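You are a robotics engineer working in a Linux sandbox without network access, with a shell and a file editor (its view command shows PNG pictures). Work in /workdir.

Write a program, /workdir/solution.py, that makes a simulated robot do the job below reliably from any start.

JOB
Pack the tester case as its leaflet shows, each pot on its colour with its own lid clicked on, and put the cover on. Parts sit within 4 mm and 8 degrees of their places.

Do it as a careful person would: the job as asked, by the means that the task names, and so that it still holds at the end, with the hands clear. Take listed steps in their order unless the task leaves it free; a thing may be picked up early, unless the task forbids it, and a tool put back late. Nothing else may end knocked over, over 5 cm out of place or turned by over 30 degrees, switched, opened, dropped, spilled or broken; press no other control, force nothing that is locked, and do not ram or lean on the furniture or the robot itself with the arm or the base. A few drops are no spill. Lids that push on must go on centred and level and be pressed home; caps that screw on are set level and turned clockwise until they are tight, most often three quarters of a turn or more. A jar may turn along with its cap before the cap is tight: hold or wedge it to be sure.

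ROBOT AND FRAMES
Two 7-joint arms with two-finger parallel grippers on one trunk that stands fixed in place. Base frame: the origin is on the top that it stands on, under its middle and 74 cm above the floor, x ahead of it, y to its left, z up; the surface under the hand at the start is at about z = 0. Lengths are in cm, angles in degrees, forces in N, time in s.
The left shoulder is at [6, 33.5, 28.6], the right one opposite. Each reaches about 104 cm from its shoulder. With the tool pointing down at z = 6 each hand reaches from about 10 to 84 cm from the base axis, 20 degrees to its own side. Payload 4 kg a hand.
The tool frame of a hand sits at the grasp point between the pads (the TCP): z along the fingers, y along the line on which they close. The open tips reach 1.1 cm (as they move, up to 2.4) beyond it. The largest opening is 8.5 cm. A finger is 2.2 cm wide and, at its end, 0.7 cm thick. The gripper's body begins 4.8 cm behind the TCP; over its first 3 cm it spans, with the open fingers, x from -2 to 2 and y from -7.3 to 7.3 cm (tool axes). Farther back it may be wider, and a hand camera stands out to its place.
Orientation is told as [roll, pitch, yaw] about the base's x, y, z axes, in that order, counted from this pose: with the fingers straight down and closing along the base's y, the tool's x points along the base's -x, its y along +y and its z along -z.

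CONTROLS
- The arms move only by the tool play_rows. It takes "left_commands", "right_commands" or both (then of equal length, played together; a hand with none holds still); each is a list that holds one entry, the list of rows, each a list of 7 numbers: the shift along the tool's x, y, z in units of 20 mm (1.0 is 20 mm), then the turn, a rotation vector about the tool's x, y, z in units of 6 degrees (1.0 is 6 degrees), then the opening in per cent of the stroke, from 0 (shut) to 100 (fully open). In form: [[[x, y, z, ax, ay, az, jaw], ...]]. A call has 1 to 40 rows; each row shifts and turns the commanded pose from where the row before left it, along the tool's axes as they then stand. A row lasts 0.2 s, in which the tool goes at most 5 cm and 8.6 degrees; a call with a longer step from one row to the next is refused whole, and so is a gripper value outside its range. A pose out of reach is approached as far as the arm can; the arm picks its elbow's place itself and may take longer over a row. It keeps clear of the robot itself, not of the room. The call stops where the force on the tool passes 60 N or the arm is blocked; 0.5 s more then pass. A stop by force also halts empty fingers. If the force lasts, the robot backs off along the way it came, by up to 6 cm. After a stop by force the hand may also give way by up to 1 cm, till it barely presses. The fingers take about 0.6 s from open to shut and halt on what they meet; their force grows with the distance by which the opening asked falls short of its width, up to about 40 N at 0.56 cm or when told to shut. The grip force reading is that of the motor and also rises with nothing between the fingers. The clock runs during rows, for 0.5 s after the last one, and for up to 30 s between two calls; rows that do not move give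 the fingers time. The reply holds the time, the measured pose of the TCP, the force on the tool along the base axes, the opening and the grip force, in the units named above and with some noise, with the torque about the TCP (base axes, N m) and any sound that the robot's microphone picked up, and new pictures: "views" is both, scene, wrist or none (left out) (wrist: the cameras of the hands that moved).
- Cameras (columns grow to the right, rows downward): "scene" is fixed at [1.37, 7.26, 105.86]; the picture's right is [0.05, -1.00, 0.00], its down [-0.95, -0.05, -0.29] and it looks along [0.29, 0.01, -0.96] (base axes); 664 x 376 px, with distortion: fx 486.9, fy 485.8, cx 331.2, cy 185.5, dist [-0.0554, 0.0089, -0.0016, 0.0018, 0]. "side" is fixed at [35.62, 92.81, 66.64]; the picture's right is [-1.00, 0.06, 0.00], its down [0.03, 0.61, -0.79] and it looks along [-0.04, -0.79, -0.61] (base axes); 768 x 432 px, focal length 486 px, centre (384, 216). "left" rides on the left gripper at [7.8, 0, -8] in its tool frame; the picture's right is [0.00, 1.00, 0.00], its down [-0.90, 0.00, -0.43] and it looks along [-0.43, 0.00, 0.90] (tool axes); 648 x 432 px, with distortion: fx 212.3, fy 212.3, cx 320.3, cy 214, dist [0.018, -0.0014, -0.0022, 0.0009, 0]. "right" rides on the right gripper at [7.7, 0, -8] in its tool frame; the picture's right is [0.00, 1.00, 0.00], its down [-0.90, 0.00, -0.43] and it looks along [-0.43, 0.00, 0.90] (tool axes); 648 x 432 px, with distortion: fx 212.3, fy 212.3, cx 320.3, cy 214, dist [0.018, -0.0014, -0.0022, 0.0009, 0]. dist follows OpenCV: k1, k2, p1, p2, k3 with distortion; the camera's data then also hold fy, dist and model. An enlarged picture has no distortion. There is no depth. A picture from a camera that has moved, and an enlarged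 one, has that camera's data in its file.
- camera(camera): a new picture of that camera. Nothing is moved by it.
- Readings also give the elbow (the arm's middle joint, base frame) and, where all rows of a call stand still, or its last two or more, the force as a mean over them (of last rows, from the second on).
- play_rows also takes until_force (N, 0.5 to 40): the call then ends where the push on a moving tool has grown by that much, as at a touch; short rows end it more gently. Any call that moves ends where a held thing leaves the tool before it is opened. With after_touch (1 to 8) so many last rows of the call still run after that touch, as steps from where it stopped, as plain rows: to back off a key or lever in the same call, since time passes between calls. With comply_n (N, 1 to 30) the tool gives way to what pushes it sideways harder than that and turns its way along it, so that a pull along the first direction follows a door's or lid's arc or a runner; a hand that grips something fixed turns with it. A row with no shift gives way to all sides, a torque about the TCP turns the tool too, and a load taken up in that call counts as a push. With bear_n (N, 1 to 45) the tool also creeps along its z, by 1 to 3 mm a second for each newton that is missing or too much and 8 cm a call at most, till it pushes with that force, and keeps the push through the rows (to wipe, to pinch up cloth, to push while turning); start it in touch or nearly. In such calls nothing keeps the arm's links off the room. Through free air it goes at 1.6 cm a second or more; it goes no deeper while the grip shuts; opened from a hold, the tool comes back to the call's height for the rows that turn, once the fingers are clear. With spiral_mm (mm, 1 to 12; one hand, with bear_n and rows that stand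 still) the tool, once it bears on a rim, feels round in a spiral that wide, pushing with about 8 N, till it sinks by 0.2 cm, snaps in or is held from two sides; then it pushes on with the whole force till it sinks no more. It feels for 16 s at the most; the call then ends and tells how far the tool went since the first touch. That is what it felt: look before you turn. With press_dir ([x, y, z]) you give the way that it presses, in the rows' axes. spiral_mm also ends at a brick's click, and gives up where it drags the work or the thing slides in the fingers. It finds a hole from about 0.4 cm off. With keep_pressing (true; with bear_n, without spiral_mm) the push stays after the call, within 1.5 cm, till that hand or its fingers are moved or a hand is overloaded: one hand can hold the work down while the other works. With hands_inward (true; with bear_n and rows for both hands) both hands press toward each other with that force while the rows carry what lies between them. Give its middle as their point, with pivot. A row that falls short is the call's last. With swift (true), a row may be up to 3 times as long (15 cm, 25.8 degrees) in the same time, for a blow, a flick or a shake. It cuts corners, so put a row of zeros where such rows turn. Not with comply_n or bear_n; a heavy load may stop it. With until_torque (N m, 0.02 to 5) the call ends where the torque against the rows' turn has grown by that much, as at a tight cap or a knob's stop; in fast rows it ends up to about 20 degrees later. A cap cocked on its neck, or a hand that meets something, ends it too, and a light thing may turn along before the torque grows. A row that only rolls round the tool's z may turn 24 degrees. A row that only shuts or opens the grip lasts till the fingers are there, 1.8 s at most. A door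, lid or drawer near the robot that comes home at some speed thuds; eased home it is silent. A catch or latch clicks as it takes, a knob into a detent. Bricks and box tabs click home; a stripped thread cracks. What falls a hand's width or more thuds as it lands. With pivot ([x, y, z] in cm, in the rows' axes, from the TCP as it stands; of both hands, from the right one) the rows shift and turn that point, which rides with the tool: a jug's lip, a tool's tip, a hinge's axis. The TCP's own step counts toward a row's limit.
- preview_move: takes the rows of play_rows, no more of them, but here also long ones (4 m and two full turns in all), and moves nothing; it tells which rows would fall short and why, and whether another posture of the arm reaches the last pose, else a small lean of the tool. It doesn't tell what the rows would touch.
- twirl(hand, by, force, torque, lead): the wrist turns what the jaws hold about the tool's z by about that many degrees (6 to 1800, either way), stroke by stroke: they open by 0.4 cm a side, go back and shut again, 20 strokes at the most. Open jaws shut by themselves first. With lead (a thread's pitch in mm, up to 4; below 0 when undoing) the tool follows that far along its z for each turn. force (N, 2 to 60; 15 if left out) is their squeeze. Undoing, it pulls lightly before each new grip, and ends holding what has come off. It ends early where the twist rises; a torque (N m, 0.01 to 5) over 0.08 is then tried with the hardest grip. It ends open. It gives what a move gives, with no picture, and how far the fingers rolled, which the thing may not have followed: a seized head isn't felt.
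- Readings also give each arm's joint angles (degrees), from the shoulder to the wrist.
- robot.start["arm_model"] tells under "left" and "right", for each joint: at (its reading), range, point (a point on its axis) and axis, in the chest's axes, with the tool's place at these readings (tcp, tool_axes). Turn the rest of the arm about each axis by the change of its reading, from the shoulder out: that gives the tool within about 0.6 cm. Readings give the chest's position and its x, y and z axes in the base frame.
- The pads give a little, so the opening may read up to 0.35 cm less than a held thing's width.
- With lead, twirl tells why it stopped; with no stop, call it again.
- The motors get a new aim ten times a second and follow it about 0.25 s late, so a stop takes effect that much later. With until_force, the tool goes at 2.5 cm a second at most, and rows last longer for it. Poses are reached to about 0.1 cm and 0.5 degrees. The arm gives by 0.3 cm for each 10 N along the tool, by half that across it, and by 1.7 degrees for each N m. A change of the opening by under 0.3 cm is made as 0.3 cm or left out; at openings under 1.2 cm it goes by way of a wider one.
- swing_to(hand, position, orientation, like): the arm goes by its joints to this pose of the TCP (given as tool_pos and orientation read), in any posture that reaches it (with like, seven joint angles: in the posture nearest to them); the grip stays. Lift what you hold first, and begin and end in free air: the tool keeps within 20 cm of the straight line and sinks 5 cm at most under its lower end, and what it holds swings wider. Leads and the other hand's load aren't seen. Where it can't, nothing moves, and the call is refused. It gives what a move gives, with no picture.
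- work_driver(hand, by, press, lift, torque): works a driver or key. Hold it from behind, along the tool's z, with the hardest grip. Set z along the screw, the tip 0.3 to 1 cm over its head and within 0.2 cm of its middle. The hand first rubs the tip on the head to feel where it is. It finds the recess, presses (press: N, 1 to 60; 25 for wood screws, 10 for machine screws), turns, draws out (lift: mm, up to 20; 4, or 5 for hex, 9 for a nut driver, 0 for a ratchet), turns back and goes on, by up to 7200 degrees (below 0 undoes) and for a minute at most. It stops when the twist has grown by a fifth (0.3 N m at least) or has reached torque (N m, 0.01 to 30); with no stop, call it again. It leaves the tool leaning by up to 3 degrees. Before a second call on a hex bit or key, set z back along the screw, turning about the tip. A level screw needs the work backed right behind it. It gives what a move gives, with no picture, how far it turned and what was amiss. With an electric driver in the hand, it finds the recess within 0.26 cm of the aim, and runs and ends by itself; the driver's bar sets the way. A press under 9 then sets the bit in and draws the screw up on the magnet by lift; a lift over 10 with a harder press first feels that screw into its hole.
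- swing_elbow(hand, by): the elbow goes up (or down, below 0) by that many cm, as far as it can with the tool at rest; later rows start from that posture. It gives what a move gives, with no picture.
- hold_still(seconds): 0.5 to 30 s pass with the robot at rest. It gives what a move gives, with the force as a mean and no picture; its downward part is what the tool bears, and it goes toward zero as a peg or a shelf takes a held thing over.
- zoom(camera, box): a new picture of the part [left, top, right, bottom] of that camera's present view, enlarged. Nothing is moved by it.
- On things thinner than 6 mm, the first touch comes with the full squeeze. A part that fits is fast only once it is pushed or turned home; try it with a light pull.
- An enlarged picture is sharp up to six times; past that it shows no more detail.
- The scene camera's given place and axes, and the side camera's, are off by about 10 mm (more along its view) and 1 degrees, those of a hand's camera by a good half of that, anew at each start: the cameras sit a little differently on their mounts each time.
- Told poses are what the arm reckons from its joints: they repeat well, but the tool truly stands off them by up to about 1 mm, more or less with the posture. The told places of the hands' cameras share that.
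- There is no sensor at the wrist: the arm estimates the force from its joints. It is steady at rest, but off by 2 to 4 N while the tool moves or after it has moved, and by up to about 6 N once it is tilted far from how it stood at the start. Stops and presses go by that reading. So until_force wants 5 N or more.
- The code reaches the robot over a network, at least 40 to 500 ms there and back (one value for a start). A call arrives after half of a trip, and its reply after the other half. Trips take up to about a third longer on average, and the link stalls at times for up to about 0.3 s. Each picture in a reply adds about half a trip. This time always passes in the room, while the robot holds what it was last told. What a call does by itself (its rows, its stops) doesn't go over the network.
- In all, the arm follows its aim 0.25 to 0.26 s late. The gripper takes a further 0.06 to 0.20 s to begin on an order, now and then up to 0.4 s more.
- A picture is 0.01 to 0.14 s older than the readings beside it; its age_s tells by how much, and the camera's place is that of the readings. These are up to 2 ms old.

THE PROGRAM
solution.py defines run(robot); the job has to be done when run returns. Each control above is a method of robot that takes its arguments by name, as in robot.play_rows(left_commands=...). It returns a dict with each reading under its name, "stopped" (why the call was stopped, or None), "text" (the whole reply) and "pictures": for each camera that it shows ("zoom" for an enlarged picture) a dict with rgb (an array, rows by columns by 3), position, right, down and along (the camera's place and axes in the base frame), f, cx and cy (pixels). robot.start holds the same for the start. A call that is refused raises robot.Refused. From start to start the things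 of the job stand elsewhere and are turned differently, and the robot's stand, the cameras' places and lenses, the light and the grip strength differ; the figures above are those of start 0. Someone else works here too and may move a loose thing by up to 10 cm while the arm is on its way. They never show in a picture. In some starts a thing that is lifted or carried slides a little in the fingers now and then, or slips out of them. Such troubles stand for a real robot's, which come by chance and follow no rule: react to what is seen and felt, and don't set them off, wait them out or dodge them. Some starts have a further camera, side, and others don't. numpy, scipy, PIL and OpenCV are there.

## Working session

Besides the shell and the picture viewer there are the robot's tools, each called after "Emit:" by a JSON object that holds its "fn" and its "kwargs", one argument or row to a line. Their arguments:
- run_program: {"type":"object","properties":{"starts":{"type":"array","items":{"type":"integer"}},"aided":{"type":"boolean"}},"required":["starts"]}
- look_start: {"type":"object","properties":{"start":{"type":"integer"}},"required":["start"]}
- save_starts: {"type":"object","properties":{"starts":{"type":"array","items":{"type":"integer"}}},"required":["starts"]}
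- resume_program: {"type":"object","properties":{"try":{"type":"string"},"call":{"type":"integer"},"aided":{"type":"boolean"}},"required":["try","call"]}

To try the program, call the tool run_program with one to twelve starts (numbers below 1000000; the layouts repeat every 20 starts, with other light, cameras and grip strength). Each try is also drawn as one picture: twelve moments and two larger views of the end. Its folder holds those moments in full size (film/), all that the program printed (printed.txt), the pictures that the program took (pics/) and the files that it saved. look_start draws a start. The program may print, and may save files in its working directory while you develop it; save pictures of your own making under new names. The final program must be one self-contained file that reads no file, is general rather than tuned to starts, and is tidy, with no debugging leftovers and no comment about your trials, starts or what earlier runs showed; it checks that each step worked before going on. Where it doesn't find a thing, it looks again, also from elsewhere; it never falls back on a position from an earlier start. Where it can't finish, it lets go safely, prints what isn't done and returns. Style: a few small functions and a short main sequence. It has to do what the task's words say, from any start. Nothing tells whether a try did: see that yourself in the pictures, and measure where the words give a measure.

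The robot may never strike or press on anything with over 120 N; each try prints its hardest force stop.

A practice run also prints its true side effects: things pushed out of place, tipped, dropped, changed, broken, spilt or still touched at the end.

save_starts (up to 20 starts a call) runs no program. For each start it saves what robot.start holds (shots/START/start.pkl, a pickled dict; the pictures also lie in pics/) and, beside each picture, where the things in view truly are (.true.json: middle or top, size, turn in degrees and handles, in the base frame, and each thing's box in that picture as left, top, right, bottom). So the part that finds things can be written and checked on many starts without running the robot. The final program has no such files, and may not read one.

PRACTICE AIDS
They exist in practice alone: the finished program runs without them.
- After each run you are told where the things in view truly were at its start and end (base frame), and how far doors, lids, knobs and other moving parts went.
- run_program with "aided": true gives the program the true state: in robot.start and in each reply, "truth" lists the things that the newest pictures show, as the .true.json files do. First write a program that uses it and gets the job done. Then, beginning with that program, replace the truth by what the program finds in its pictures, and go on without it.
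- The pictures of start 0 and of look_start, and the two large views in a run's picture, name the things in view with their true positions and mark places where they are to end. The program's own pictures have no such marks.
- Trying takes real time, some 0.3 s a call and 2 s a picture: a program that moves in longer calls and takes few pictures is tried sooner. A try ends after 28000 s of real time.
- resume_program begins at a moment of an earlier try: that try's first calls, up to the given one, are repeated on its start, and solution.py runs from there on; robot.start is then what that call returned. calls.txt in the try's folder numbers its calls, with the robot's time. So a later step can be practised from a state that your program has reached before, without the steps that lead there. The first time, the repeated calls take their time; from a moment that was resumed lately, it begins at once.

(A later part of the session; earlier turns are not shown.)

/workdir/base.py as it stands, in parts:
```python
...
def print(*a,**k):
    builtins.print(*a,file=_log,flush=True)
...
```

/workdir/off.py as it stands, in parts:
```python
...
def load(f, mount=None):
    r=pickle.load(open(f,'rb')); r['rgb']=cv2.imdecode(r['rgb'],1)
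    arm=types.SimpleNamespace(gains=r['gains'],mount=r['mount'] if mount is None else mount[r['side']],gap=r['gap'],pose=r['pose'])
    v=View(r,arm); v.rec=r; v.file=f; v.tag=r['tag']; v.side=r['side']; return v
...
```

```bash
cd /workdir && ls runs/033_start140 runs/033_start140/film; ls runs/033_start140/pics | wc -l; ls runs/033_start140/pics | tail -4; cat > tmp/measure.py <<'E'
import numpy as np
# order: R O Y G B P pots, two rollers, two brushes (x, y, yaw), swatch (x, y, yaw), cover (x, y, yaw); heights all read as seated
D={140:"39.1 23.7 38.7 18.3 38.4 13.0 33.6 24.1 33.2 18.7 32.9 13.4 38.0 7.2 32.6 7.6|24.4 21.9 -93 23.9 10.9 -95 28.2 16.3 -93 31.8 15.9 -93",
141:"38.9 24.0 38.7 18.5 38.5 13.2 33.4 24.2 33.2 18.7 33.1 13.4 38.4 7.4 33.0 7.6|24.2 21.6 -90 24.0 10.6 -91 28.3 16.1 -92 31.8 16.0 -92",
144:"38.8 23.5 38.6 18.1 38.5 12.7 33.3 23.7 33.1 18.2 33.0 13.0 38.3 7.0 32.9 7.1|24.1 21.2 -92 23.8 10.3 -90 28.2 15.7 -92 31.8 15.4 -92",
145:"39.0 23.1 39.1 17.6 39.3 12.3 33.5 22.9 33.6 17.4 33.8 12.1 39.5 6.5 34.0 6.3|24.5 19.8 -87 24.8 9.0 -89 28.8 14.4 -89 32.4 14.6 -88",
146:"38.3 23.6 38.2 18.2 38.0 12.8 32.8 23.8 32.6 18.4 32.5 13.0 37.8 7.1 32.4 7.2|23.8 21.2 -92 23.3 10.4 -91 27.6 15.8 -91 31.2 15.5 -92",
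147:"38.3 23.4 38.1 18.0 37.9 12.6 32.9 23.6 32.6 18.1 32.5 12.8 37.7 6.8 32.3 7.0|23.8 21.1 -93 23.3 10.1 -91 27.5 15.5 -92 31.2 15.4 -92",
148:"39.3 18.7 39.0 13.2 38.6 8.0 33.9 19.1 33.5 13.6 33.2 8.3 38.2 2.2 32.8 2.6|24.8 17.0 -94 23.9 6.1 -94 28.4 11.2 -94 31.9 11.0 -94",
149:"39.6 22.8 39.2 17.4 38.8 12.0 34.2 23.2 33.8 17.8 33.4 12.5 38.4 6.3 33.0 6.6|24.8 21.2 -94 24.1 10.2 -93 28.6 15.4 -94 32.2 15.1 -94",
151:"34.3 17.6 34.1 12.2 34.0 6.8 28.9 17.8 28.6 12.4 28.4 7.0 33.7 1.1 28.3 1.3|19.8 15.3 -91 19.3 4.3 -92 23.6 9.7 -92 27.2 9.7 -92",
155:"38.4 3.0 38.0 -2.4 37.6 -7.7 32.9 3.3 32.5 -2.0 32.2 -7.3 37.2 -13.4 31.8 -13.1|23.7 1.4 -96 23.0 -9.5 -95 27.3 -4.4 -94 31.0 -4.7 -94",
158:"34.2 7.7 33.6 2.3 33.1 -3.0 28.7 8.2 28.2 2.9 27.7 -2.5 32.6 -8.7 27.2 -8.2|19.6 6.4 -96 18.4 -4.4 -94 23.0 0.6 -95 26.5 0.1 -95",
159:"39.4 24.0 39.4 18.5 39.4 13.2 33.9 24.0 33.9 18.6 33.9 13.2 39.3 7.4 33.9 7.5|25.0 21.3 -91 25.0 10.5 -92 29.0 15.8 -90 32.6 15.8 -90"}
S=np.array([complex(x,y) for x in (6.8,1.4) for y in (8.2,2.8,-2.6)]+[6.8-8.3j,1.4-8.3j,-7.73+5.5j,-7.73-5.5j,-3.63,0])
for k,v in D.items():
    a,b=[np.array(t.split(),float) for t in v.split('|')]; b=b.reshape(-1,3)
    P=np.r_[a[::2]+1j*a[1::2],b[:,0]+1j*b[:,1]]
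    r=((P[:8]-P[:8].mean())*np.conj(S[:8]-S[:8].mean())).sum(); r/=abs(r); c=P[:8].mean()-r*S[:8].mean()
    e=abs((P-c)/r-S); print(k,'case',np.round([c.real,c.imag,np.degrees(np.angle(r))],1),'worst mm %.1f'%(10*e.max()),'worst deg %.1f'%abs(b[:,2]+90-np.degrees(np.angle(r))).max())
E
python tmp/measure.py
```

```text
runs/033_start140:
calls.txt
film
film.png
pics
printed.txt
solution.py

runs/033_start140/film:
00_0s.png
01_39s.png
02_63s.png
03_131s.png
04_174s.png
05_248s.png
06_324s.png
07_461s.png
08_584s.png
09_802s.png
10_947s.png
11_1058s.png
310
530_zoom.json
530_zoom.png
534_zoom.json
534_zoom.png
140 case [31.7 16.  -3.7] worst mm 2.7 worst deg 1.3
141 case [31.8 16.  -1.6] worst mm 1.3 worst deg 1.6
144 case [31.7 15.5 -1.6] worst mm 1.5 worst deg 1.6
145 case [32.4 14.6  1.8] worst mm 1.3 worst deg 1.2
146 case [31.2 15.6 -1.6] worst mm 1.9 worst deg 0.6
147 case [31.2 15.4 -2. ] worst mm 1.6 worst deg 1.0
148 case [32.  11.  -3.8] worst mm 1.8 worst deg 0.2
149 case [32.2 15.1 -4.2] worst mm 1.2 worst deg 1.2
151 case [27.2  9.6 -2. ] worst mm 1.8 worst deg 1.0
155 case [31.  -4.7 -3.9] worst mm 1.8 worst deg 2.1
158 case [26.6  0.2 -5.4] worst mm 2.0 worst deg 1.4
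159 case [32.5 15.8 -0.2] worst mm 2.8 worst deg 1.8
```

```bash
cd /workdir && python - <<'E'
import glob,cv2,numpy as np,os
ims=[]
for d in sorted(glob.glob('runs/033_*')):
    f=sorted(glob.glob(d+'/pics/*_zoom.png'))[-1]
    im=cv2.resize(cv2.imread(f),(486,324)); cv2.putText(im,d[-3:],(5,22),0,.8,(0,0,255),2); ims.append(im)
cv2.imwrite('tmp/ends.png',np.vstack([np.hstack(ims[i:i+3]) for i in range(0,12,3)]))
E
cmp solution.py runs/033_start159/solution.py && echo same; head -c 1500 runs/033_start140/calls.txt; grep -c -i snap runs/033_*/calls.txt; grep -n -i -E "thud|left the tool" runs/033_*/calls.txt | cut -c1-200
```

```text
same
1 9.8 s swing_to
2 10.8 s play_rows
3 10.9 s camera
4 11.1 s zoom
5 16.7 s swing_to
6 17.7 s play_rows
7 22.2 s swing_to
8 23.2 s play_rows
9 23.4 s zoom
10 27.8 s swing_to
11 28.9 s play_rows
12 29.0 s zoom
13 33.6 s swing_to
14 34.6 s play_rows
15 34.8 s zoom
16 39.1 s swing_to
17 40.2 s play_rows
18 40.3 s zoom
19 44.7 s swing_to
20 45.7 s play_rows
21 45.8 s camera
22 46.0 s zoom
23 47.9 s swing_to
24 48.9 s play_rows
25 49.0 s camera
26 49.2 s zoom
27 51.8 s swing_to
28 52.9 s play_rows
29 57.3 s swing_to
30 58.3 s play_rows
31 58.5 s zoom
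32 63.0 s swing_to
33 64.1 s play_rows
34 64.2 s zoom
35 68.7 s swing_to
36 69.8 s play_rows
37 69.9 s zoom
38 74.0 s swing_to
39 75.0 s play_rows
40 75.1 s zoom
41 77.7 s swing_to
42 78.9 s play_rows
43 79.0 s camera
44 79.2 s zoom
45 83.0 s swing_to
46 84.0 s play_rows
47 84.1 s camera
48 84.3 s zoom
49 87.4 s swing_to
50 88.5 s play_rows
51 88.6 s camera
52 88.8 s zoom
53 123.0 s swing_to
54 124.1 s play_rows
55 124.2 s zoom
56 127.0 s play_rows
57 131.3 s play_rows
58 132.8 s play_rows
59 134.1 s play_rows
60 144.1 s swing_to
61 145.2 s play_rows
62 145.3 s camera
63 145.5 s zoom
64 148.1 s play_rows
65 148.2 s camera
66 148.4 s zoom
67 153.2 s play_rows
68 154.2 s play_rows
69 155.8 s play_rows
70 155.9 s zoom
71 164.3 s swing_to
72 165.3 s play_rows
73 165.4 s zoom
74 168.4 s play_rows
75 172.6 s play_rows
76 173.8 s play_rows
77 175.1 s play_rows
78 180.0 s swing_to
79 181.0 s play_rows
80 181.1 s camera
81 181.3 s zoom
82 185.1runs/033_start140/calls.txt:0
runs/033_start141/calls.txt:0
runs/033_start144/calls.txt:0
runs/033_start145/calls.txt:0
runs/033_start146/calls.txt:0
runs/033_start147/calls.txt:0
runs/033_start148/calls.txt:0
runs/033_start149/calls.txt:0
runs/033_start151/calls.txt:0
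runs/033_start155/calls.txt:0
runs/033_start158/calls.txt:0
runs/033_start159/calls.txt:0
```

View /workdir/tmp/ends.png

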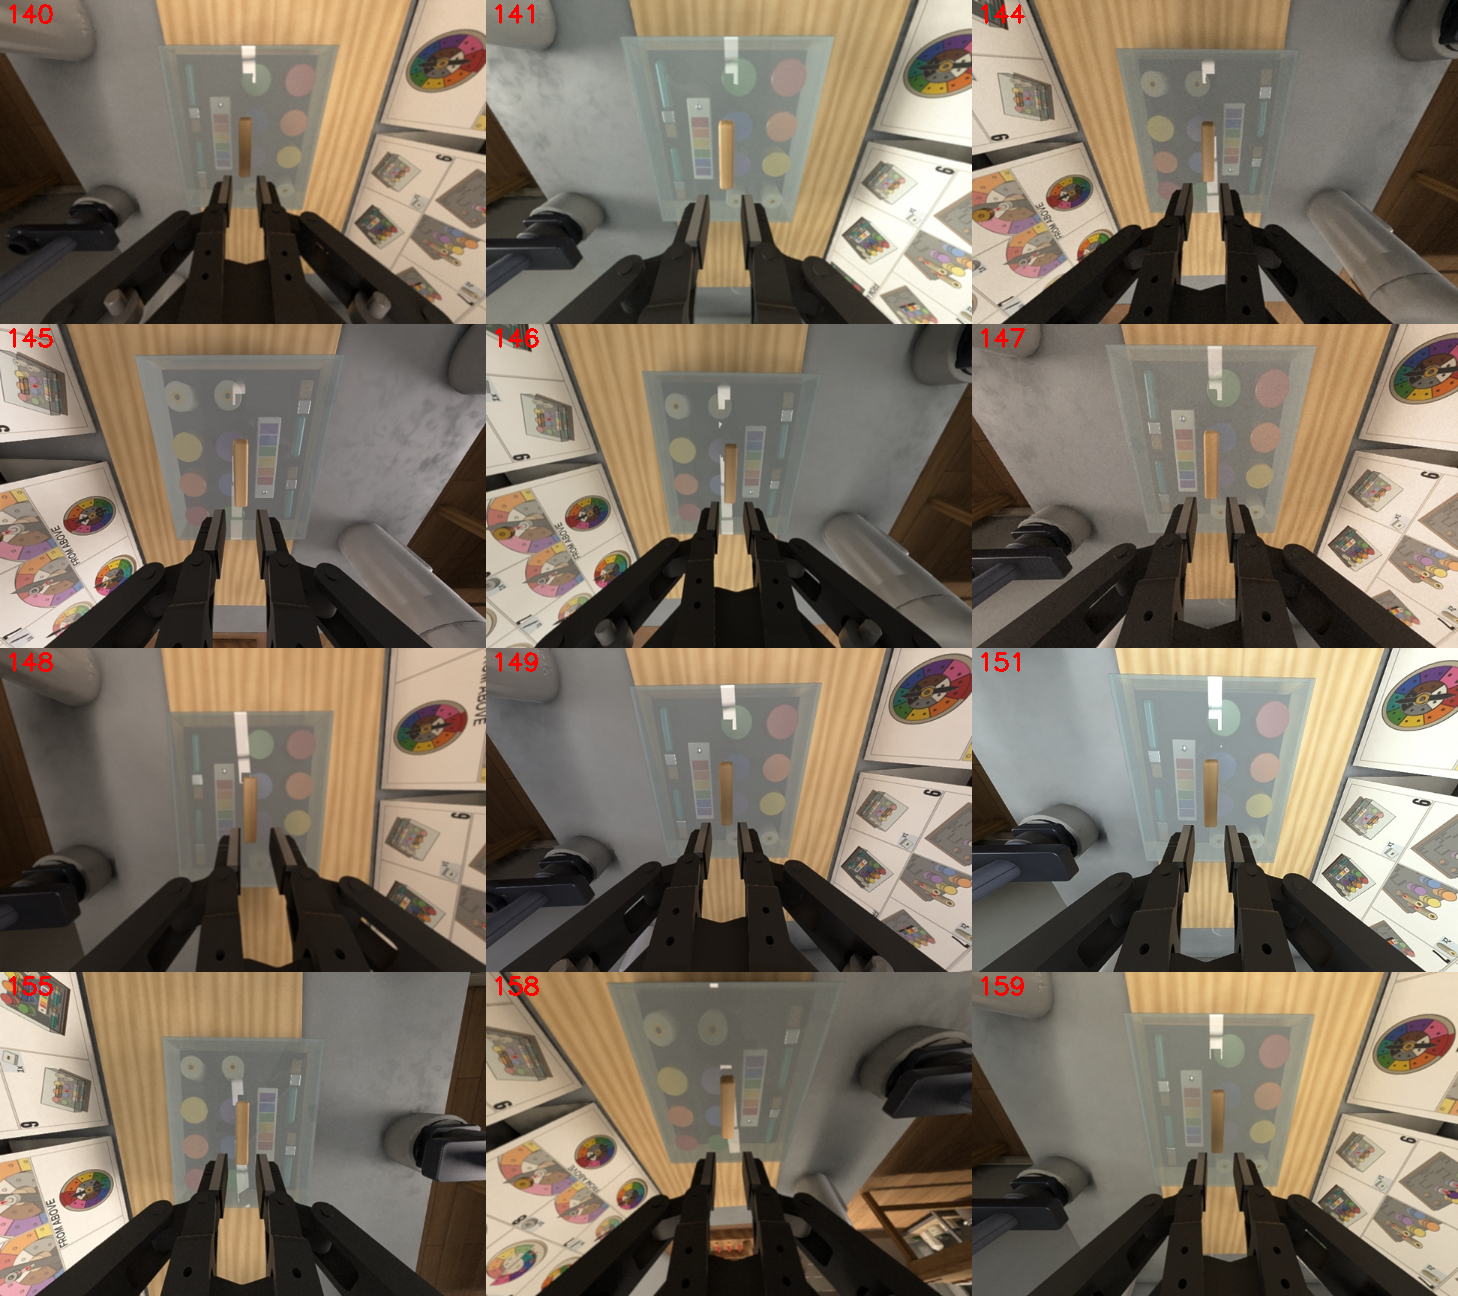

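```bash
cd /workdir && python - <<'E'
import glob,cv2,json,numpy as np
ims=[]
for d in sorted(glob.glob('runs/033_*')):
    best=None
    for f in sorted(glob.glob(d+'/pics/*_zoom.json')):
        j=json.load(open(f))
        if 26<j['position'][2]<29.5 and abs(j['f']-434)<25 and abs(j['right'][1])>.95: best=f
    im=cv2.resize(cv2.imread(best[:-4]+'png'),(420,280)); cv2.putText(im,d[-3:]+' '+best.split('/')[-1][:3],(5,22),0,.7,(0,0,255),2); ims.append(im)
cv2.imwrite('tmp/ends.png',np.vstack([np.hstack(ims[i:i+3]) for i in range(0,12,3)]))
fs=sorted(glob.glob('runs/033_start140/pics/*_zoom.png'))[-26:-6]
ims=[]
for f in fs:
    im=cv2.resize(cv2.imread(f),(300,200)); cv2.putText(im,f.split('/')[-1][:3],(5,20),0,.6,(0,0,255),2); ims.append(im)
cv2.imwrite('tmp/a.png',np.vstack([np.hstack(ims[i:i+5]) for i in range(0,20,5)]))
E
```

```text
Traceback (most recent call last):
  File "<stdin>", line 8, in <module>
TypeError: 'NoneType' object is not subscriptable
```

View /workdir/tmp/ends.png

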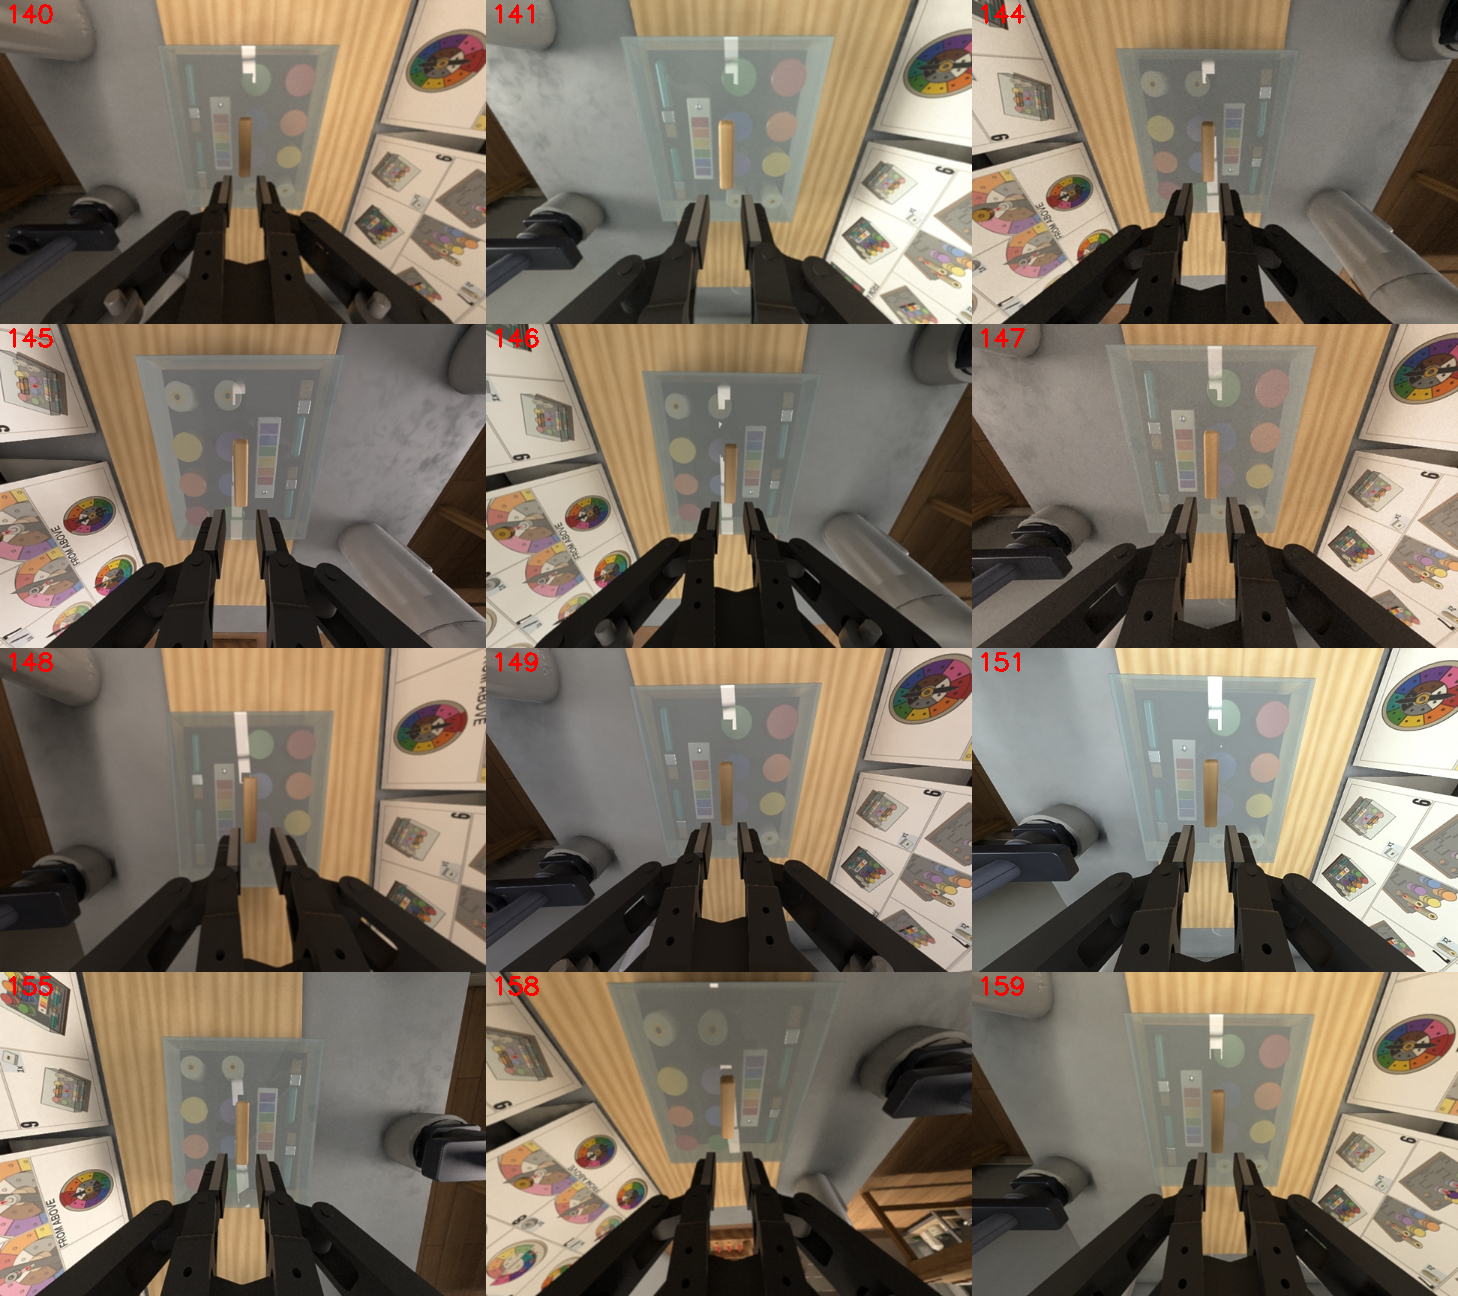

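View /workdir/tmp/a.png

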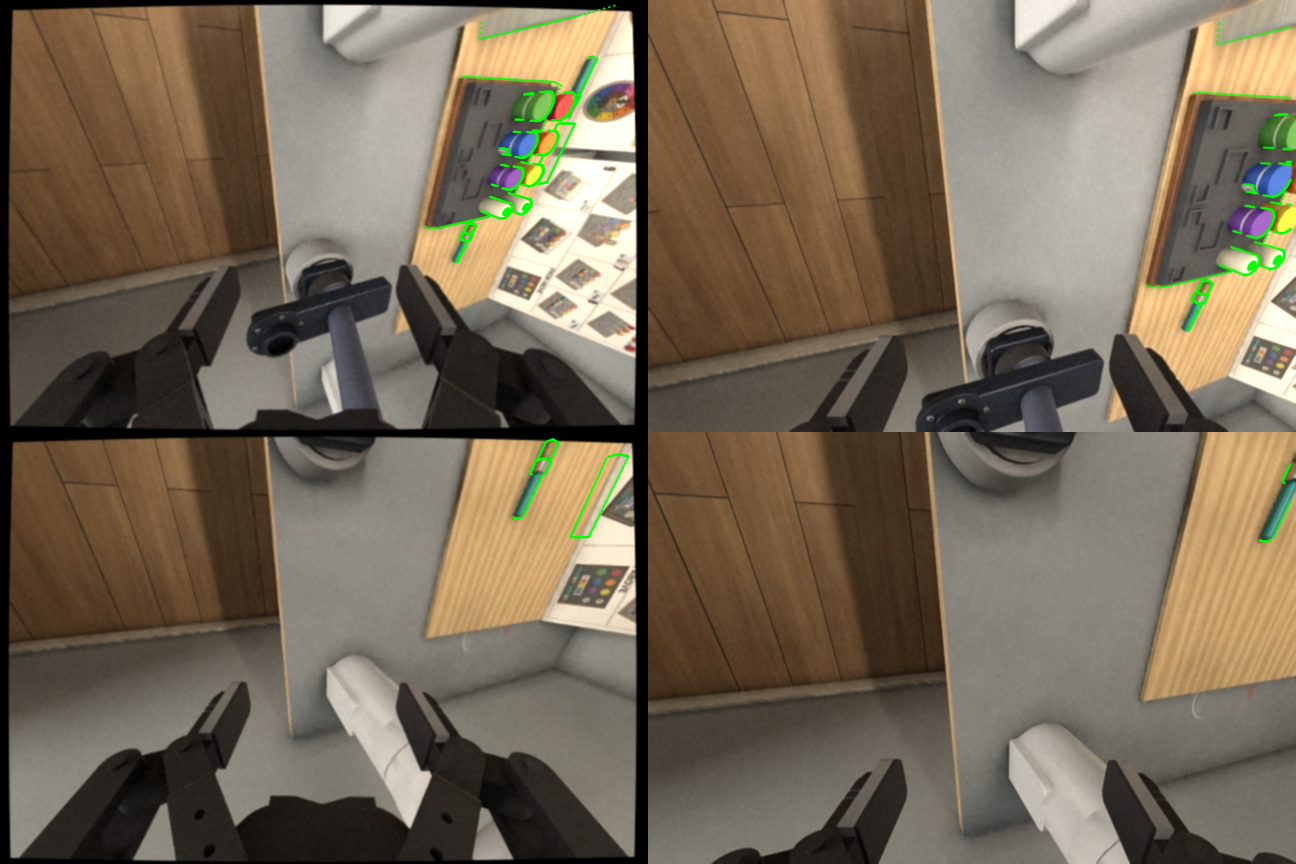

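```bash
cd /workdir && python - <<'E'
import glob,cv2,json,numpy as np
ims=[]
for d in sorted(glob.glob('runs/033_*')):
    J=[(f,json.load(open(f))) for f in sorted(glob.glob(d+'/pics/*_zoom.json'))]
    best=[f for f,j in J if 25<j['position'][2]<30 and 380<j['f']<480 and j['position'][0]<42][-1]
    im=cv2.resize(cv2.imread(best[:-4]+'png'),(390,260)); cv2.putText(im,d[-3:]+' '+best.split('/')[-1][:3],(5,22),0,.7,(0,0,255),2); ims.append(im)
cv2.imwrite('tmp/before_cover.png',np.vstack([np.hstack(ims[i:i+3]) for i in range(0,12,3)]))
fs=sorted(glob.glob('runs/033_start140/pics/*_zoom.png'))[-22:-2]
ims=[]
for f in fs:
    im=cv2.resize(cv2.imread(f),(270,180)); cv2.putText(im,f.split('/')[-1][:3],(5,20),0,.6,(0,0,255),2); ims.append(im)
cv2.imwrite('tmp/brush140.png',np.vstack([np.hstack(ims[i:i+5]) for i in range(0,20,5)]))
print('ok')
E
```

```text
ok
```

View /workdir/tmp/before_cover.png

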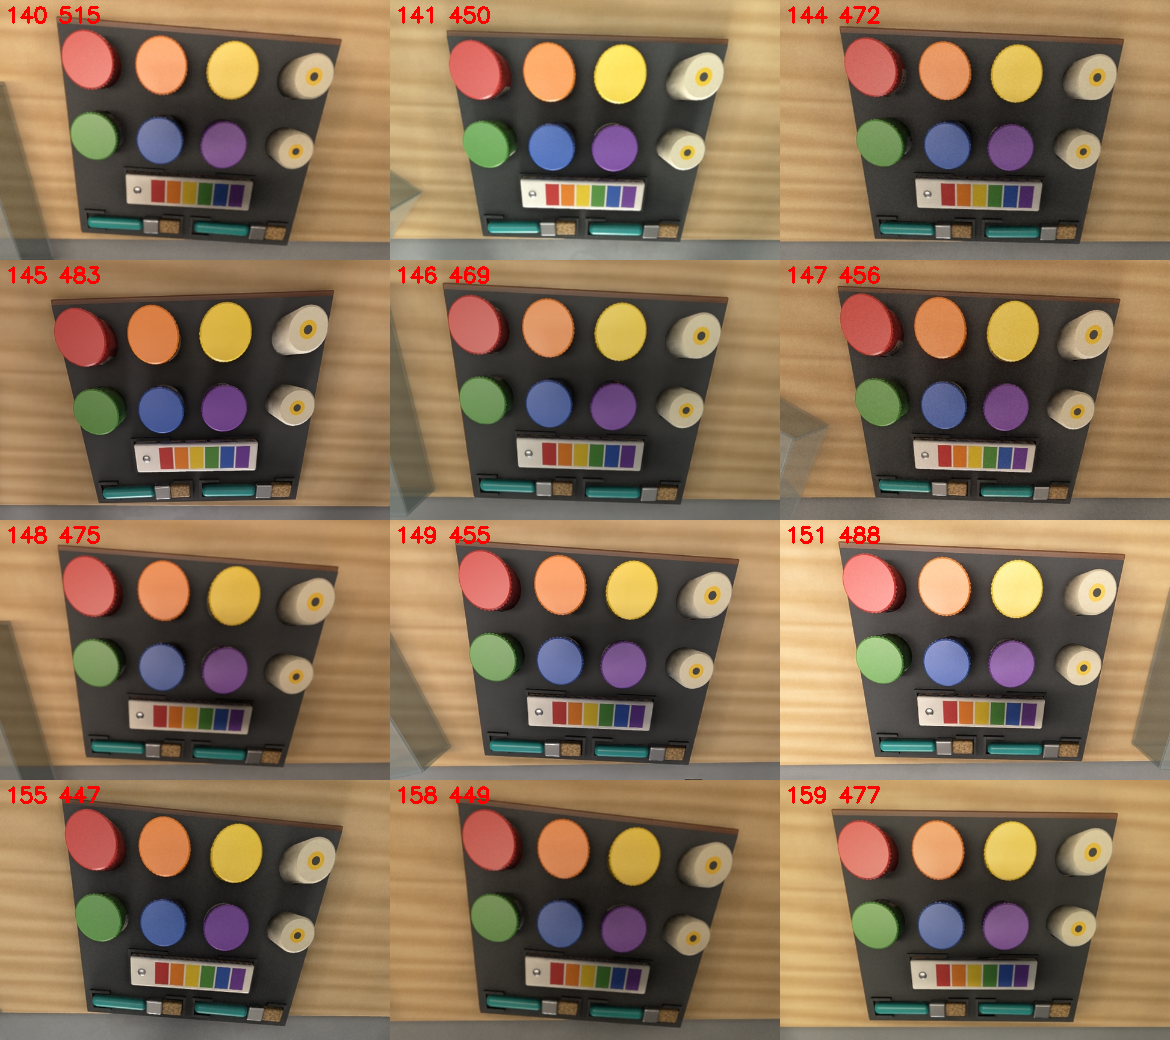

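View /workdir/tmp/brush140.png

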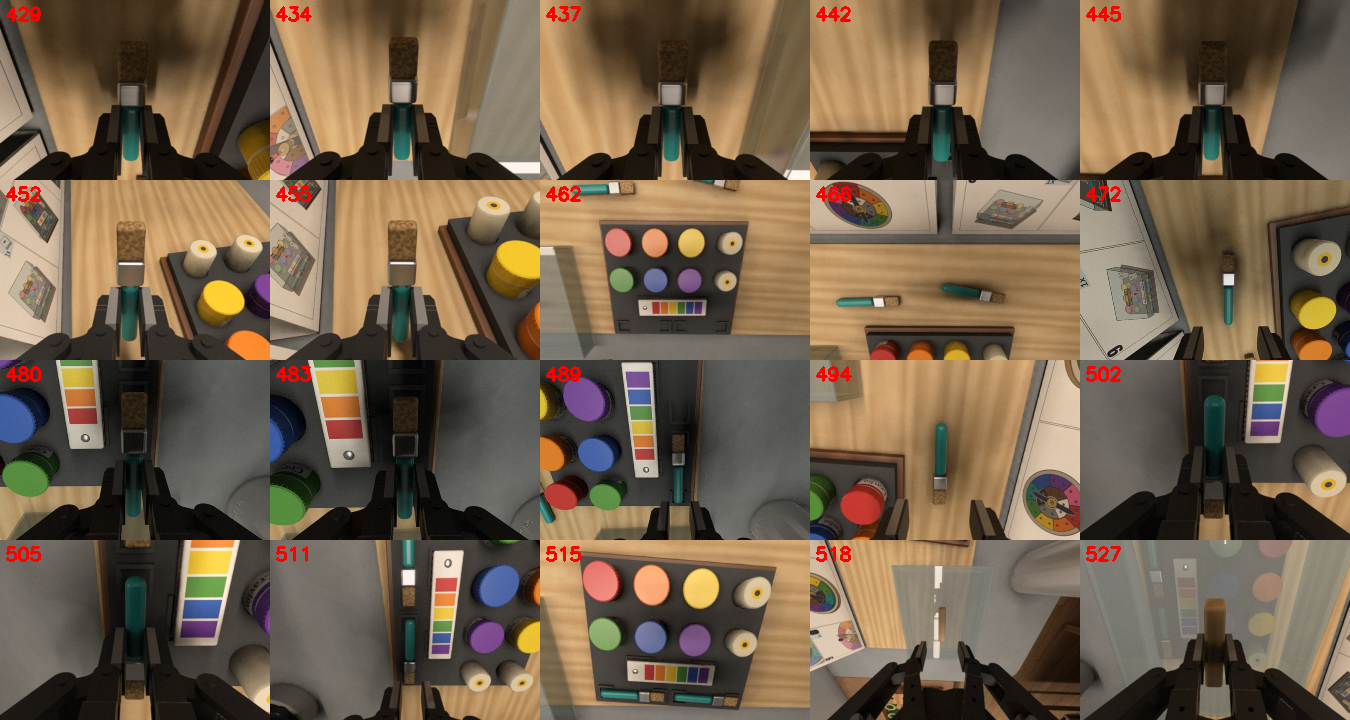

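Emit:
{"fn": "run_program", "kwargs": {
  "starts": [150,152,153,154,156,157,162,163]
}}

```text
start 150: the program ran to its end; ended at 968 s after 412 calls; force stops 0; side effects: none; picture: runs/034_start150/film.png
truly, at the start (base frame, cm): red tester middle [32.7, -21.7, 2.9], turned -72.0 degrees; orange tester middle [9.2, 4.5, 2.0], turned -26.0 degrees; yellow tester middle [25.7, -34.3, 2.9], turned 73.0 degrees; green tester middle [13.6, -15.1, 2.0], turned -55.0 degrees; blue tester middle [32.0, -9.9, 2.9], turned 91.0 degrees; purple tester middle [27.0, -27.9, 2.9], turned 29.0 degrees; mini roller middle [48.2, 3.3, 3.4], turned -90.0 degrees; mini brush middle [43.6, 20.9, 1.5], turned -3.0 degrees; mini roller middle [35.5, 23.6, 3.4], turned 98.0 degrees; mini brush middle [50.8, 11.5, 1.5], turned 72.0 degrees; swatch book middle [48.2, 35.3, 1.6], turned -93.0 degrees; case cover middle [29.1, 38.7, 5.0], turned -12.0 degrees; red lid middle [38.0, -32.8, 1.5], turned 158.0 degrees; orange lid middle [50.4, -31.4, 1.5], turned 5.0 degrees; yellow lid middle [49.6, -11.1, 1.5], turned 5.0 degrees; green lid middle [39.3, -25.7, 1.5], turned -173.0 degrees
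truly, at the end (base frame, cm): red tester middle [39.3, 13.8, 3.9], turned 166.0 degrees; orange tester middle [39.2, 8.3, 3.9], turned -123.0 degrees; yellow tester middle [39.1, 3.0, 3.9], turned 120.0 degrees; green tester middle [33.8, 13.9, 3.9], turned 10.0 degrees; blue tester middle [33.8, 8.5, 3.9], turned 49.0 degrees; purple tester middle [33.6, 3.1, 3.9], turned -150.0 degrees; mini roller middle [38.9, -2.7, 4.4], turned -112.0 degrees; mini brush middle [24.6, 0.4, 3.9], turned -91.0 degrees; mini roller middle [33.5, -2.6, 4.4], turned 104.0 degrees; mini brush middle [24.8, 11.5, 3.9], turned -92.0 degrees; swatch book middle [28.8, 5.9, 4.0], turned -91.0 degrees; case cover middle [32.3, 5.8, 6.0], turned 89.0 degrees; red lid middle [39.3, 13.8, 5.7], turned -50.0 degrees; orange lid middle [39.2, 8.3, 5.7], turned 56.0 degrees; yellow lid middle [39.1, 3.0, 5.7], turned -116.0 degrees; green lid middle [33.8, 13.9, 5.7], turned 3.0 degrees
The case is packed and covered.

start 152: the program ran to its end; ended at 1163 s after 459 calls; force stops 0; side effects: none; picture: runs/034_start152/film.png
truly, at the start (base frame, cm): red tester middle [27.2, -11.5, 2.9], turned 62.0 degrees; orange tester middle [23.0, -5.2, 2.9], turned -164.0 degrees; yellow tester middle [27.8, -22.5, 2.9], turned 101.0 degrees; green tester middle [7.1, -14.7, 2.0], turned 15.0 degrees; blue tester middle [32.7, -3.7, 2.9], turned -81.0 degrees; purple tester middle [15.8, -8.8, 2.0], turned -155.0 degrees; mini roller middle [49.7, 3.0, 3.4], turned 137.0 degrees; mini brush middle [38.5, 30.0, 1.5], turned -178.0 degrees; mini roller middle [47.9, 35.8, 3.4], turned 91.0 degrees; mini brush middle [48.2, 19.9, 1.5], turned -3.0 degrees; swatch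 book middle [48.2, 45.3, 1.6], turned -93.0 degrees; case cover middle [28.9, 45.5, 5.0], turned -16.0 degrees; red lid middle [38.3, -26.7, 1.5], turned -107.0 degrees; orange lid middle [45.6, -26.8, 1.5], turned -139.0 degrees; yellow lid middle [46.5, -2.7, 1.5], turned 94.0 degrees; green lid middle [43.0, -10.6, 1.5], turned -36.0 degrees
truly, at the end (base frame, cm): red tester middle [39.1, 23.8, 3.9], turned -83.0 degrees; orange tester middle [38.8, 18.4, 3.9], turned -149.0 degrees; yellow tester middle [38.6, 13.1, 3.9], turned -14.0 degrees; green tester middle [33.6, 24.1, 3.9], turned -16.0 degrees; blue tester middle [33.3, 18.7, 3.9], turned -75.0 degrees; purple tester middle [33.1, 13.4, 3.9], turned 105.0 degrees; mini roller middle [32.9, 7.6, 4.4], turned 98.0 degrees; mini brush middle [23.7, 10.8, 3.9], turned -92.0 degrees; mini roller middle [38.3, 7.3, 4.4], turned -60.0 degrees; mini brush middle [24.3, 21.9, 3.9], turned -93.0 degrees; swatch book middle [28.3, 16.1, 4.0], turned -93.0 degrees; case cover middle [31.9, 15.9, 6.0], turned -93.0 degrees; red lid middle [39.1, 23.8, 5.7], turned -103.0 degrees; orange lid middle [38.8, 18.4, 5.7], turned -91.0 degrees; yellow lid middle [38.6, 13.1, 5.7], turned -4.0 degrees; green lid middle [33.6, 24.1, 5.7], turned 144.0 degrees
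The case is packed and covered.

start 153: the program ran to its end; ended at 931 s after 413 calls; force stops 0; side effects: none; picture: runs/034_start153/film.png
truly, at the start (base frame, cm): red tester middle [18.9, -25.5, 2.4], turned -36.0 degrees; orange tester middle [16.6, 7.1, 2.0], turned 129.0 degrees; yellow tester middle [29.5, -26.3, 2.9], turned -135.0 degrees; green tester middle [7.7, 6.0, 2.0], turned -166.0 degrees; blue tester middle [35.7, -1.5, 2.9], turned -114.0 degrees; purple tester middle [21.9, -19.7, 2.9], turned 0.0 degrees; mini roller middle [46.8, 16.0, 3.4], turned -157.0 degrees; mini brush middle [45.7, 26.8, 1.5], turned -88.0 degrees; mini roller middle [47.0, 8.5, 3.4], turned -162.0 degrees; mini brush middle [50.1, 25.6, 1.5], turned 87.0 degrees; swatch book middle [48.2, 45.3, 1.6], turned -93.0 degrees; case cover middle [31.7, 44.3, 5.0], turned -90.0 degrees; red lid middle [45.9, -28.0, 1.2], turned -74.0 degrees; orange lid middle [43.1, -13.7, 1.5], turned -108.0 degrees; yellow lid middle [48.7, -3.7, 1.5], turned -90.0 degrees; green lid middle [35.9, -11.0, 1.5], turned 62.0 degrees
truly, at the end (base frame, cm): red tester middle [38.9, 23.5, 3.9], turned 156.0 degrees; orange tester middle [38.5, 18.1, 3.9], turned 113.0 degrees; yellow tester middle [38.0, 12.8, 3.9], turned 38.0 degrees; green tester middle [33.5, 23.9, 3.9], turned -26.0 degrees; blue tester middle [33.0, 18.6, 3.9], turned -46.0 degrees; purple tester middle [32.5, 13.3, 3.9], turned 171.0 degrees; mini roller middle [37.4, 7.0, 4.4], turned 176.0 degrees; mini brush middle [24.3, 22.0, 3.9], turned -95.0 degrees; mini roller middle [32.0, 7.5, 4.4], turned 157.0 degrees; mini brush middle [23.3, 11.2, 3.9], turned -96.0 degrees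; swatch book middle [27.8, 16.3, 4.0], turned -95.0 degrees; case cover middle [31.4, 15.8, 6.0], turned -95.0 degrees; red lid middle [38.9, 23.5, 5.7], turned 69.0 degrees; orange lid middle [38.5, 18.1, 5.7], turned -68.0 degrees; yellow lid middle [38.0, 12.8, 5.7], turned -127.0 degrees; green lid middle [33.5, 23.9, 5.7], turned -96.0 degrees
The case is packed and covered.

start 154: the program ran to its end; ended at 1006 s after 437 calls; force stops 0; side effects: none; picture: runs/034_start154/film.png
truly, at the start (base frame, cm): red tester middle [23.1, -35.2, 2.9], turned 165.0 degrees; orange tester middle [21.2, -14.2, 2.9], turned -117.0 degrees; yellow tester middle [27.1, -12.3, 2.9], turned 16.0 degrees; green tester middle [19.1, -22.2, 2.4], turned -13.0 degrees; blue tester middle [32.7, -13.7, 2.9], turned -81.0 degrees; purple tester middle [13.2, -19.6, 2.0], turned 73.0 degrees; mini roller middle [51.3, -8.7, 3.4], turned 84.0 degrees; mini brush middle [37.1, 21.6, 1.5], turned 160.0 degrees; mini roller middle [51.5, 4.9, 3.4], turned 61.0 degrees; mini brush middle [48.4, 25.2, 1.5], turned -90.0 degrees; swatch book middle [47.9, 45.0, 1.6], turned 78.0 degrees; case cover middle [28.9, 42.2, 4.9], turned -160.0 degrees; red lid middle [45.8, -38.2, 1.2], turned -64.0 degrees; orange lid middle [50.1, -21.9, 1.5], turned 180.0 degrees; yellow lid middle [48.7, -13.7, 1.5], turned -90.0 degrees; green lid middle [38.4, -32.1, 1.5], turned 0.0 degrees
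truly, at the end (base frame, cm): red tester middle [38.3, 13.3, 3.9], turned -21.0 degrees; orange tester middle [38.3, 7.9, 3.9], turned -101.0 degrees; yellow tester middle [38.2, 2.5, 3.9], turned -55.0 degrees; green tester middle [32.9, 13.4, 3.9], turned 177.0 degrees; blue tester middle [32.8, 7.9, 3.9], turned -89.0 degrees; purple tester middle [32.7, 2.6, 3.9], turned -109.0 degrees; mini roller middle [32.7, -3.2, 4.4], turned 54.0 degrees; mini brush middle [23.6, -0.1, 3.9], turned -90.0 degrees; mini roller middle [38.1, -3.3, 4.4], turned 34.0 degrees; mini brush middle [23.8, 10.8, 3.9], turned -90.0 degrees; swatch book middle [27.7, 5.3, 4.0], turned -91.0 degrees; case cover middle [31.4, 5.2, 6.0], turned -90.0 degrees; red lid middle [38.3, 13.3, 5.7], turned 106.0 degrees; orange lid middle [38.3, 7.9, 5.7], turned -149.0 degrees; yellow lid middle [38.2, 2.5, 5.7], turned 155.0 degrees; green lid middle [32.9, 13.4, 5.7], turned -180.0 degrees
swatch book: stopped (left hand): the held thing left the tool; the commanded pose is now the measured one
The case is packed and covered.

start 156: the program ran to its end; ended at 997 s after 427 calls; force stops 0; side effects: none; picture: runs/034_start156/film.png
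truly, at the start (base frame, cm): red tester middle [32.7, -21.7, 2.9], turned -72.0 degrees; orange tester middle [15.2, 4.8, 2.0], turned 163.0 degrees; yellow tester middle [26.9, -36.6, 2.9], turned 49.0 degrees; green tester middle [3.1, -14.0, 2.0], turned 73.0 degrees; blue tester middle [32.7, -13.7, 2.9], turned -81.0 degrees; purple tester middle [13.3, -14.4, 2.0], turned -66.0 degrees; mini roller middle [51.4, 1.6, 3.4], turned -70.0 degrees; mini brush middle [45.7, 16.8, 1.5], turned -88.0 degrees; mini roller middle [50.6, 9.9, 3.4], turned 125.0 degrees; mini brush middle [50.2, 18.9, 1.5], turned 89.0 degrees; swatch book middle [48.2, 40.5, 1.6], turned 60.0 degrees; case cover middle [27.8, 37.4, 5.0], turned 68.0 degrees; red lid middle [41.2, -36.2, 1.5], turned 102.0 degrees; orange lid middle [46.6, -28.4, 1.5], turned 80.0 degrees; yellow lid middle [44.9, -11.2, 1.5], turned -18.0 degrees; green lid middle [40.4, -19.2, 1.5], turned -2.0 degrees
truly, at the end (base frame, cm): red tester middle [39.5, 14.0, 3.9], turned 146.0 degrees; orange tester middle [39.1, 8.5, 3.9], turned -103.0 degrees; yellow tester middle [38.8, 3.2, 3.9], turned 52.0 degrees; green tester middle [34.1, 14.4, 3.9], turned -119.0 degrees; blue tester middle [33.7, 8.9, 3.9], turned -76.0 degrees; purple tester middle [33.3, 3.6, 3.9], turned 110.0 degrees; mini roller middle [32.9, -2.1, 4.4], turned 72.0 degrees; mini brush middle [24.2, 1.5, 3.9], turned -94.0 degrees; mini roller middle [38.3, -2.5, 4.4], turned 116.0 degrees; mini brush middle [25.0, 12.3, 3.9], turned -95.0 degrees; swatch book middle [28.6, 6.6, 4.0], turned -94.0 degrees; case cover middle [32.1, 6.3, 6.0], turned -94.0 degrees; red lid middle [39.5, 14.0, 5.7], turned -91.0 degrees; orange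 lid middle [39.1, 8.5, 5.7], turned 66.0 degrees; yellow lid middle [38.8, 3.2, 5.7], turned -125.0 degrees; green lid middle [34.1, 14.4, 5.7], turned 168.0 degrees
roller: the fingers did not close on it
The case is packed and covered.

start 157: the program ran to its end; ended at 1003 s after 458 calls; force stops 0; side effects: none; picture: runs/034_start157/film.png
truly, at the start (base frame, cm): red tester middle [32.4, -28.9, 2.4], turned 8.0 degrees; orange tester middle [18.7, -2.1, 2.4], turned -118.0 degrees; yellow tester middle [8.0, -21.6, 2.0], turned 69.0 degrees; green tester middle [13.1, -10.5, 2.0], turned -120.0 degrees; blue tester middle [32.7, -4.9, 2.9], turned 24.0 degrees; purple tester middle [21.9, -13.8, 2.9], turned -38.0 degrees; mini roller middle [48.6, 16.2, 3.4], turned 22.0 degrees; mini brush middle [45.7, 26.8, 1.5], turned -88.0 degrees; mini roller middle [49.6, 9.6, 3.4], turned -123.0 degrees; mini brush middle [50.7, 26.8, 1.5], turned -93.0 degrees; swatch book middle [48.2, 45.3, 1.6], turned -93.0 degrees; case cover middle [27.2, 47.3, 5.0], turned 145.0 degrees; red lid middle [39.7, -19.4, 1.5], turned 165.0 degrees; orange lid middle [46.2, -25.6, 1.5], turned -45.0 degrees; yellow lid middle [48.4, -5.8, 1.5], turned -178.0 degrees; green lid middle [41.5, -9.6, 1.5], turned 142.0 degrees
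truly, at the end (base frame, cm): red tester middle [38.6, 24.4, 3.9], turned -135.0 degrees; orange tester middle [38.3, 19.0, 3.9], turned -90.0 degrees; yellow tester middle [38.1, 13.7, 3.9], turned -89.0 degrees; green tester middle [33.1, 24.7, 3.9], turned 88.0 degrees; blue tester middle [32.8, 19.3, 3.9], turned 7.0 degrees; purple tester middle [32.6, 14.0, 3.9], turned -129.0 degrees; mini roller middle [37.8, 7.9, 4.4], turned 7.0 degrees; mini brush middle [23.9, 22.4, 3.9], turned -94.0 degrees; mini roller middle [32.4, 8.2, 4.4], turned -161.0 degrees; mini brush middle [23.3, 11.6, 3.9], turned -92.0 degrees; swatch book middle [27.8, 16.8, 4.0], turned -93.0 degrees; case cover middle [31.4, 16.5, 6.0], turned 87.0 degrees; red lid middle [38.6, 24.4, 5.7], turned 162.0 degrees; orange lid middle [38.3, 19.0, 5.7], turned 9.0 degrees; yellow lid middle [38.1, 13.7, 5.7], turned 46.0 degrees; green lid middle [33.1, 24.7, 5.7], turned -32.0 degrees
red pot: the fingers did not close on it
The case is packed and covered.

start 162: the program ran to its end; ended at 1003 s after 467 calls; force stops 0; side effects: none; picture: runs/034_start162/film.png
truly, at the start (base frame, cm): red tester middle [22.0, -31.8, 2.9], turned -126.0 degrees; orange tester middle [7.0, 6.3, 2.0], turned -149.0 degrees; yellow tester middle [26.2, -18.6, 2.9], turned -135.0 degrees; green tester middle [18.0, -25.3, 2.9], turned -149.0 degrees; blue tester middle [29.3, -10.2, 2.9], turned -2.0 degrees; purple tester middle [13.9, -14.0, 2.4], turned 63.0 degrees; mini roller middle [43.2, 8.3, 3.4], turned -90.0 degrees; mini brush middle [29.8, 28.7, 1.5], turned 141.0 degrees; mini roller middle [41.6, 1.3, 3.4], turned 134.0 degrees; mini brush middle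 [45.7, 21.8, 1.5], turned -93.0 degrees; swatch book middle [43.2, 40.3, 1.6], turned -93.0 degrees; case cover middle [24.8, 46.2, 4.9], turned -173.0 degrees; red lid middle [43.8, -21.9, 1.5], turned -77.0 degrees; orange lid middle [28.1, -24.8, 1.5], turned 162.0 degrees; yellow lid middle [43.7, -8.7, 1.5], turned -90.0 degrees; green lid middle [34.3, -18.4, 1.5], turned -2.0 degrees
truly, at the end (base frame, cm): red tester middle [34.4, 18.7, 3.9], turned 118.0 degrees; orange tester middle [34.4, 13.2, 3.9], turned 10.0 degrees; yellow tester middle [34.3, 7.8, 3.9], turned -47.0 degrees; green tester middle [28.9, 18.7, 3.9], turned 179.0 degrees; blue tester middle [28.9, 13.2, 3.9], turned 129.0 degrees; purple tester middle [28.8, 7.9, 3.9], turned -102.0 degrees; mini roller middle [28.7, 2.1, 4.4], turned -121.0 degrees; mini brush middle [19.8, 5.0, 3.9], turned -91.0 degrees; mini roller middle [34.2, 2.1, 4.4], turned 130.0 degrees; mini brush middle [20.0, 16.1, 3.9], turned -91.0 degrees; swatch book middle [24.0, 10.6, 4.0], turned -91.0 degrees; case cover middle [27.5, 10.6, 6.0], turned -91.0 degrees; red lid middle [34.4, 18.7, 5.7], turned -80.0 degrees; orange lid middle [34.4, 13.2, 5.7], turned -152.0 degrees; yellow lid middle [34.3, 7.8, 5.7], turned 98.0 degrees; green lid middle [28.9, 18.7, 5.7], turned 166.0 degrees
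yellow pot: the fingers did not close on it
The case is packed and covered.

start 163: the program ran to its end; ended at 873 s after 411 calls; force stops 0; side effects: none; picture: runs/034_start163/film.png
truly, at the start (base frame, cm): red tester middle [29.6, -15.5, 2.9], turned -62.0 degrees; orange tester middle [22.4, -15.9, 2.9], turned -17.0 degrees; yellow tester middle [29.5, -31.6, 2.9], turned -84.0 degrees; green tester middle [22.3, -25.8, 2.9], turned 154.0 degrees; blue tester middle [32.7, -5.0, 2.9], turned -2.0 degrees; purple tester middle [19.0, -8.2, 2.4], turned 97.0 degrees; mini roller middle [48.0, 31.1, 3.4], turned -92.0 degrees; mini brush middle [46.2, 19.0, 1.5], turned -100.0 degrees; mini roller middle [48.9, -3.0, 3.4], turned 118.0 degrees; mini brush middle [50.7, 21.8, 1.5], turned -93.0 degrees; swatch book middle [48.2, 40.3, 1.6], turned -93.0 degrees; case cover middle [27.7, 41.0, 5.0], turned 50.0 degrees; red lid middle [42.5, -29.8, 1.5], turned -109.0 degrees; orange lid middle [36.3, -32.8, 1.3], turned 106.0 degrees; yellow lid middle [48.7, -8.7, 1.5], turned -90.0 degrees; green lid middle [40.0, -19.8, 1.5], turned 94.0 degrees
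truly, at the end (base frame, cm): red tester middle [39.2, 18.9, 3.9], turned 171.0 degrees; orange tester middle [39.1, 13.5, 3.9], turned -16.0 degrees; yellow tester middle [38.9, 8.1, 3.9], turned -146.0 degrees; green tester middle [33.8, 19.1, 3.9], turned -31.0 degrees; blue tester middle [33.7, 13.6, 3.9], turned 52.0 degrees; purple tester middle [33.5, 8.3, 3.9], turned 6.0 degrees; mini roller middle [33.3, 2.6, 4.4], turned -83.0 degrees; mini brush middle [24.5, 16.7, 3.9], turned -90.0 degrees; mini roller middle [38.7, 2.4, 4.4], turned 179.0 degrees; mini brush middle [24.1, 5.8, 3.9], turned -91.0 degrees; swatch book middle [28.6, 11.1, 4.0], turned -92.0 degrees; case cover middle [32.2, 10.9, 6.0], turned -92.0 degrees; red lid middle [39.2, 18.9, 5.7], turned 36.0 degrees; orange lid middle [39.1, 13.5, 5.7], turned 107.0 degrees; yellow lid middle [38.9, 8.1, 5.7], turned 143.0 degrees; green lid middle [33.8, 19.1, 5.7], turned -90.0 degrees
The case is packed and covered.
```

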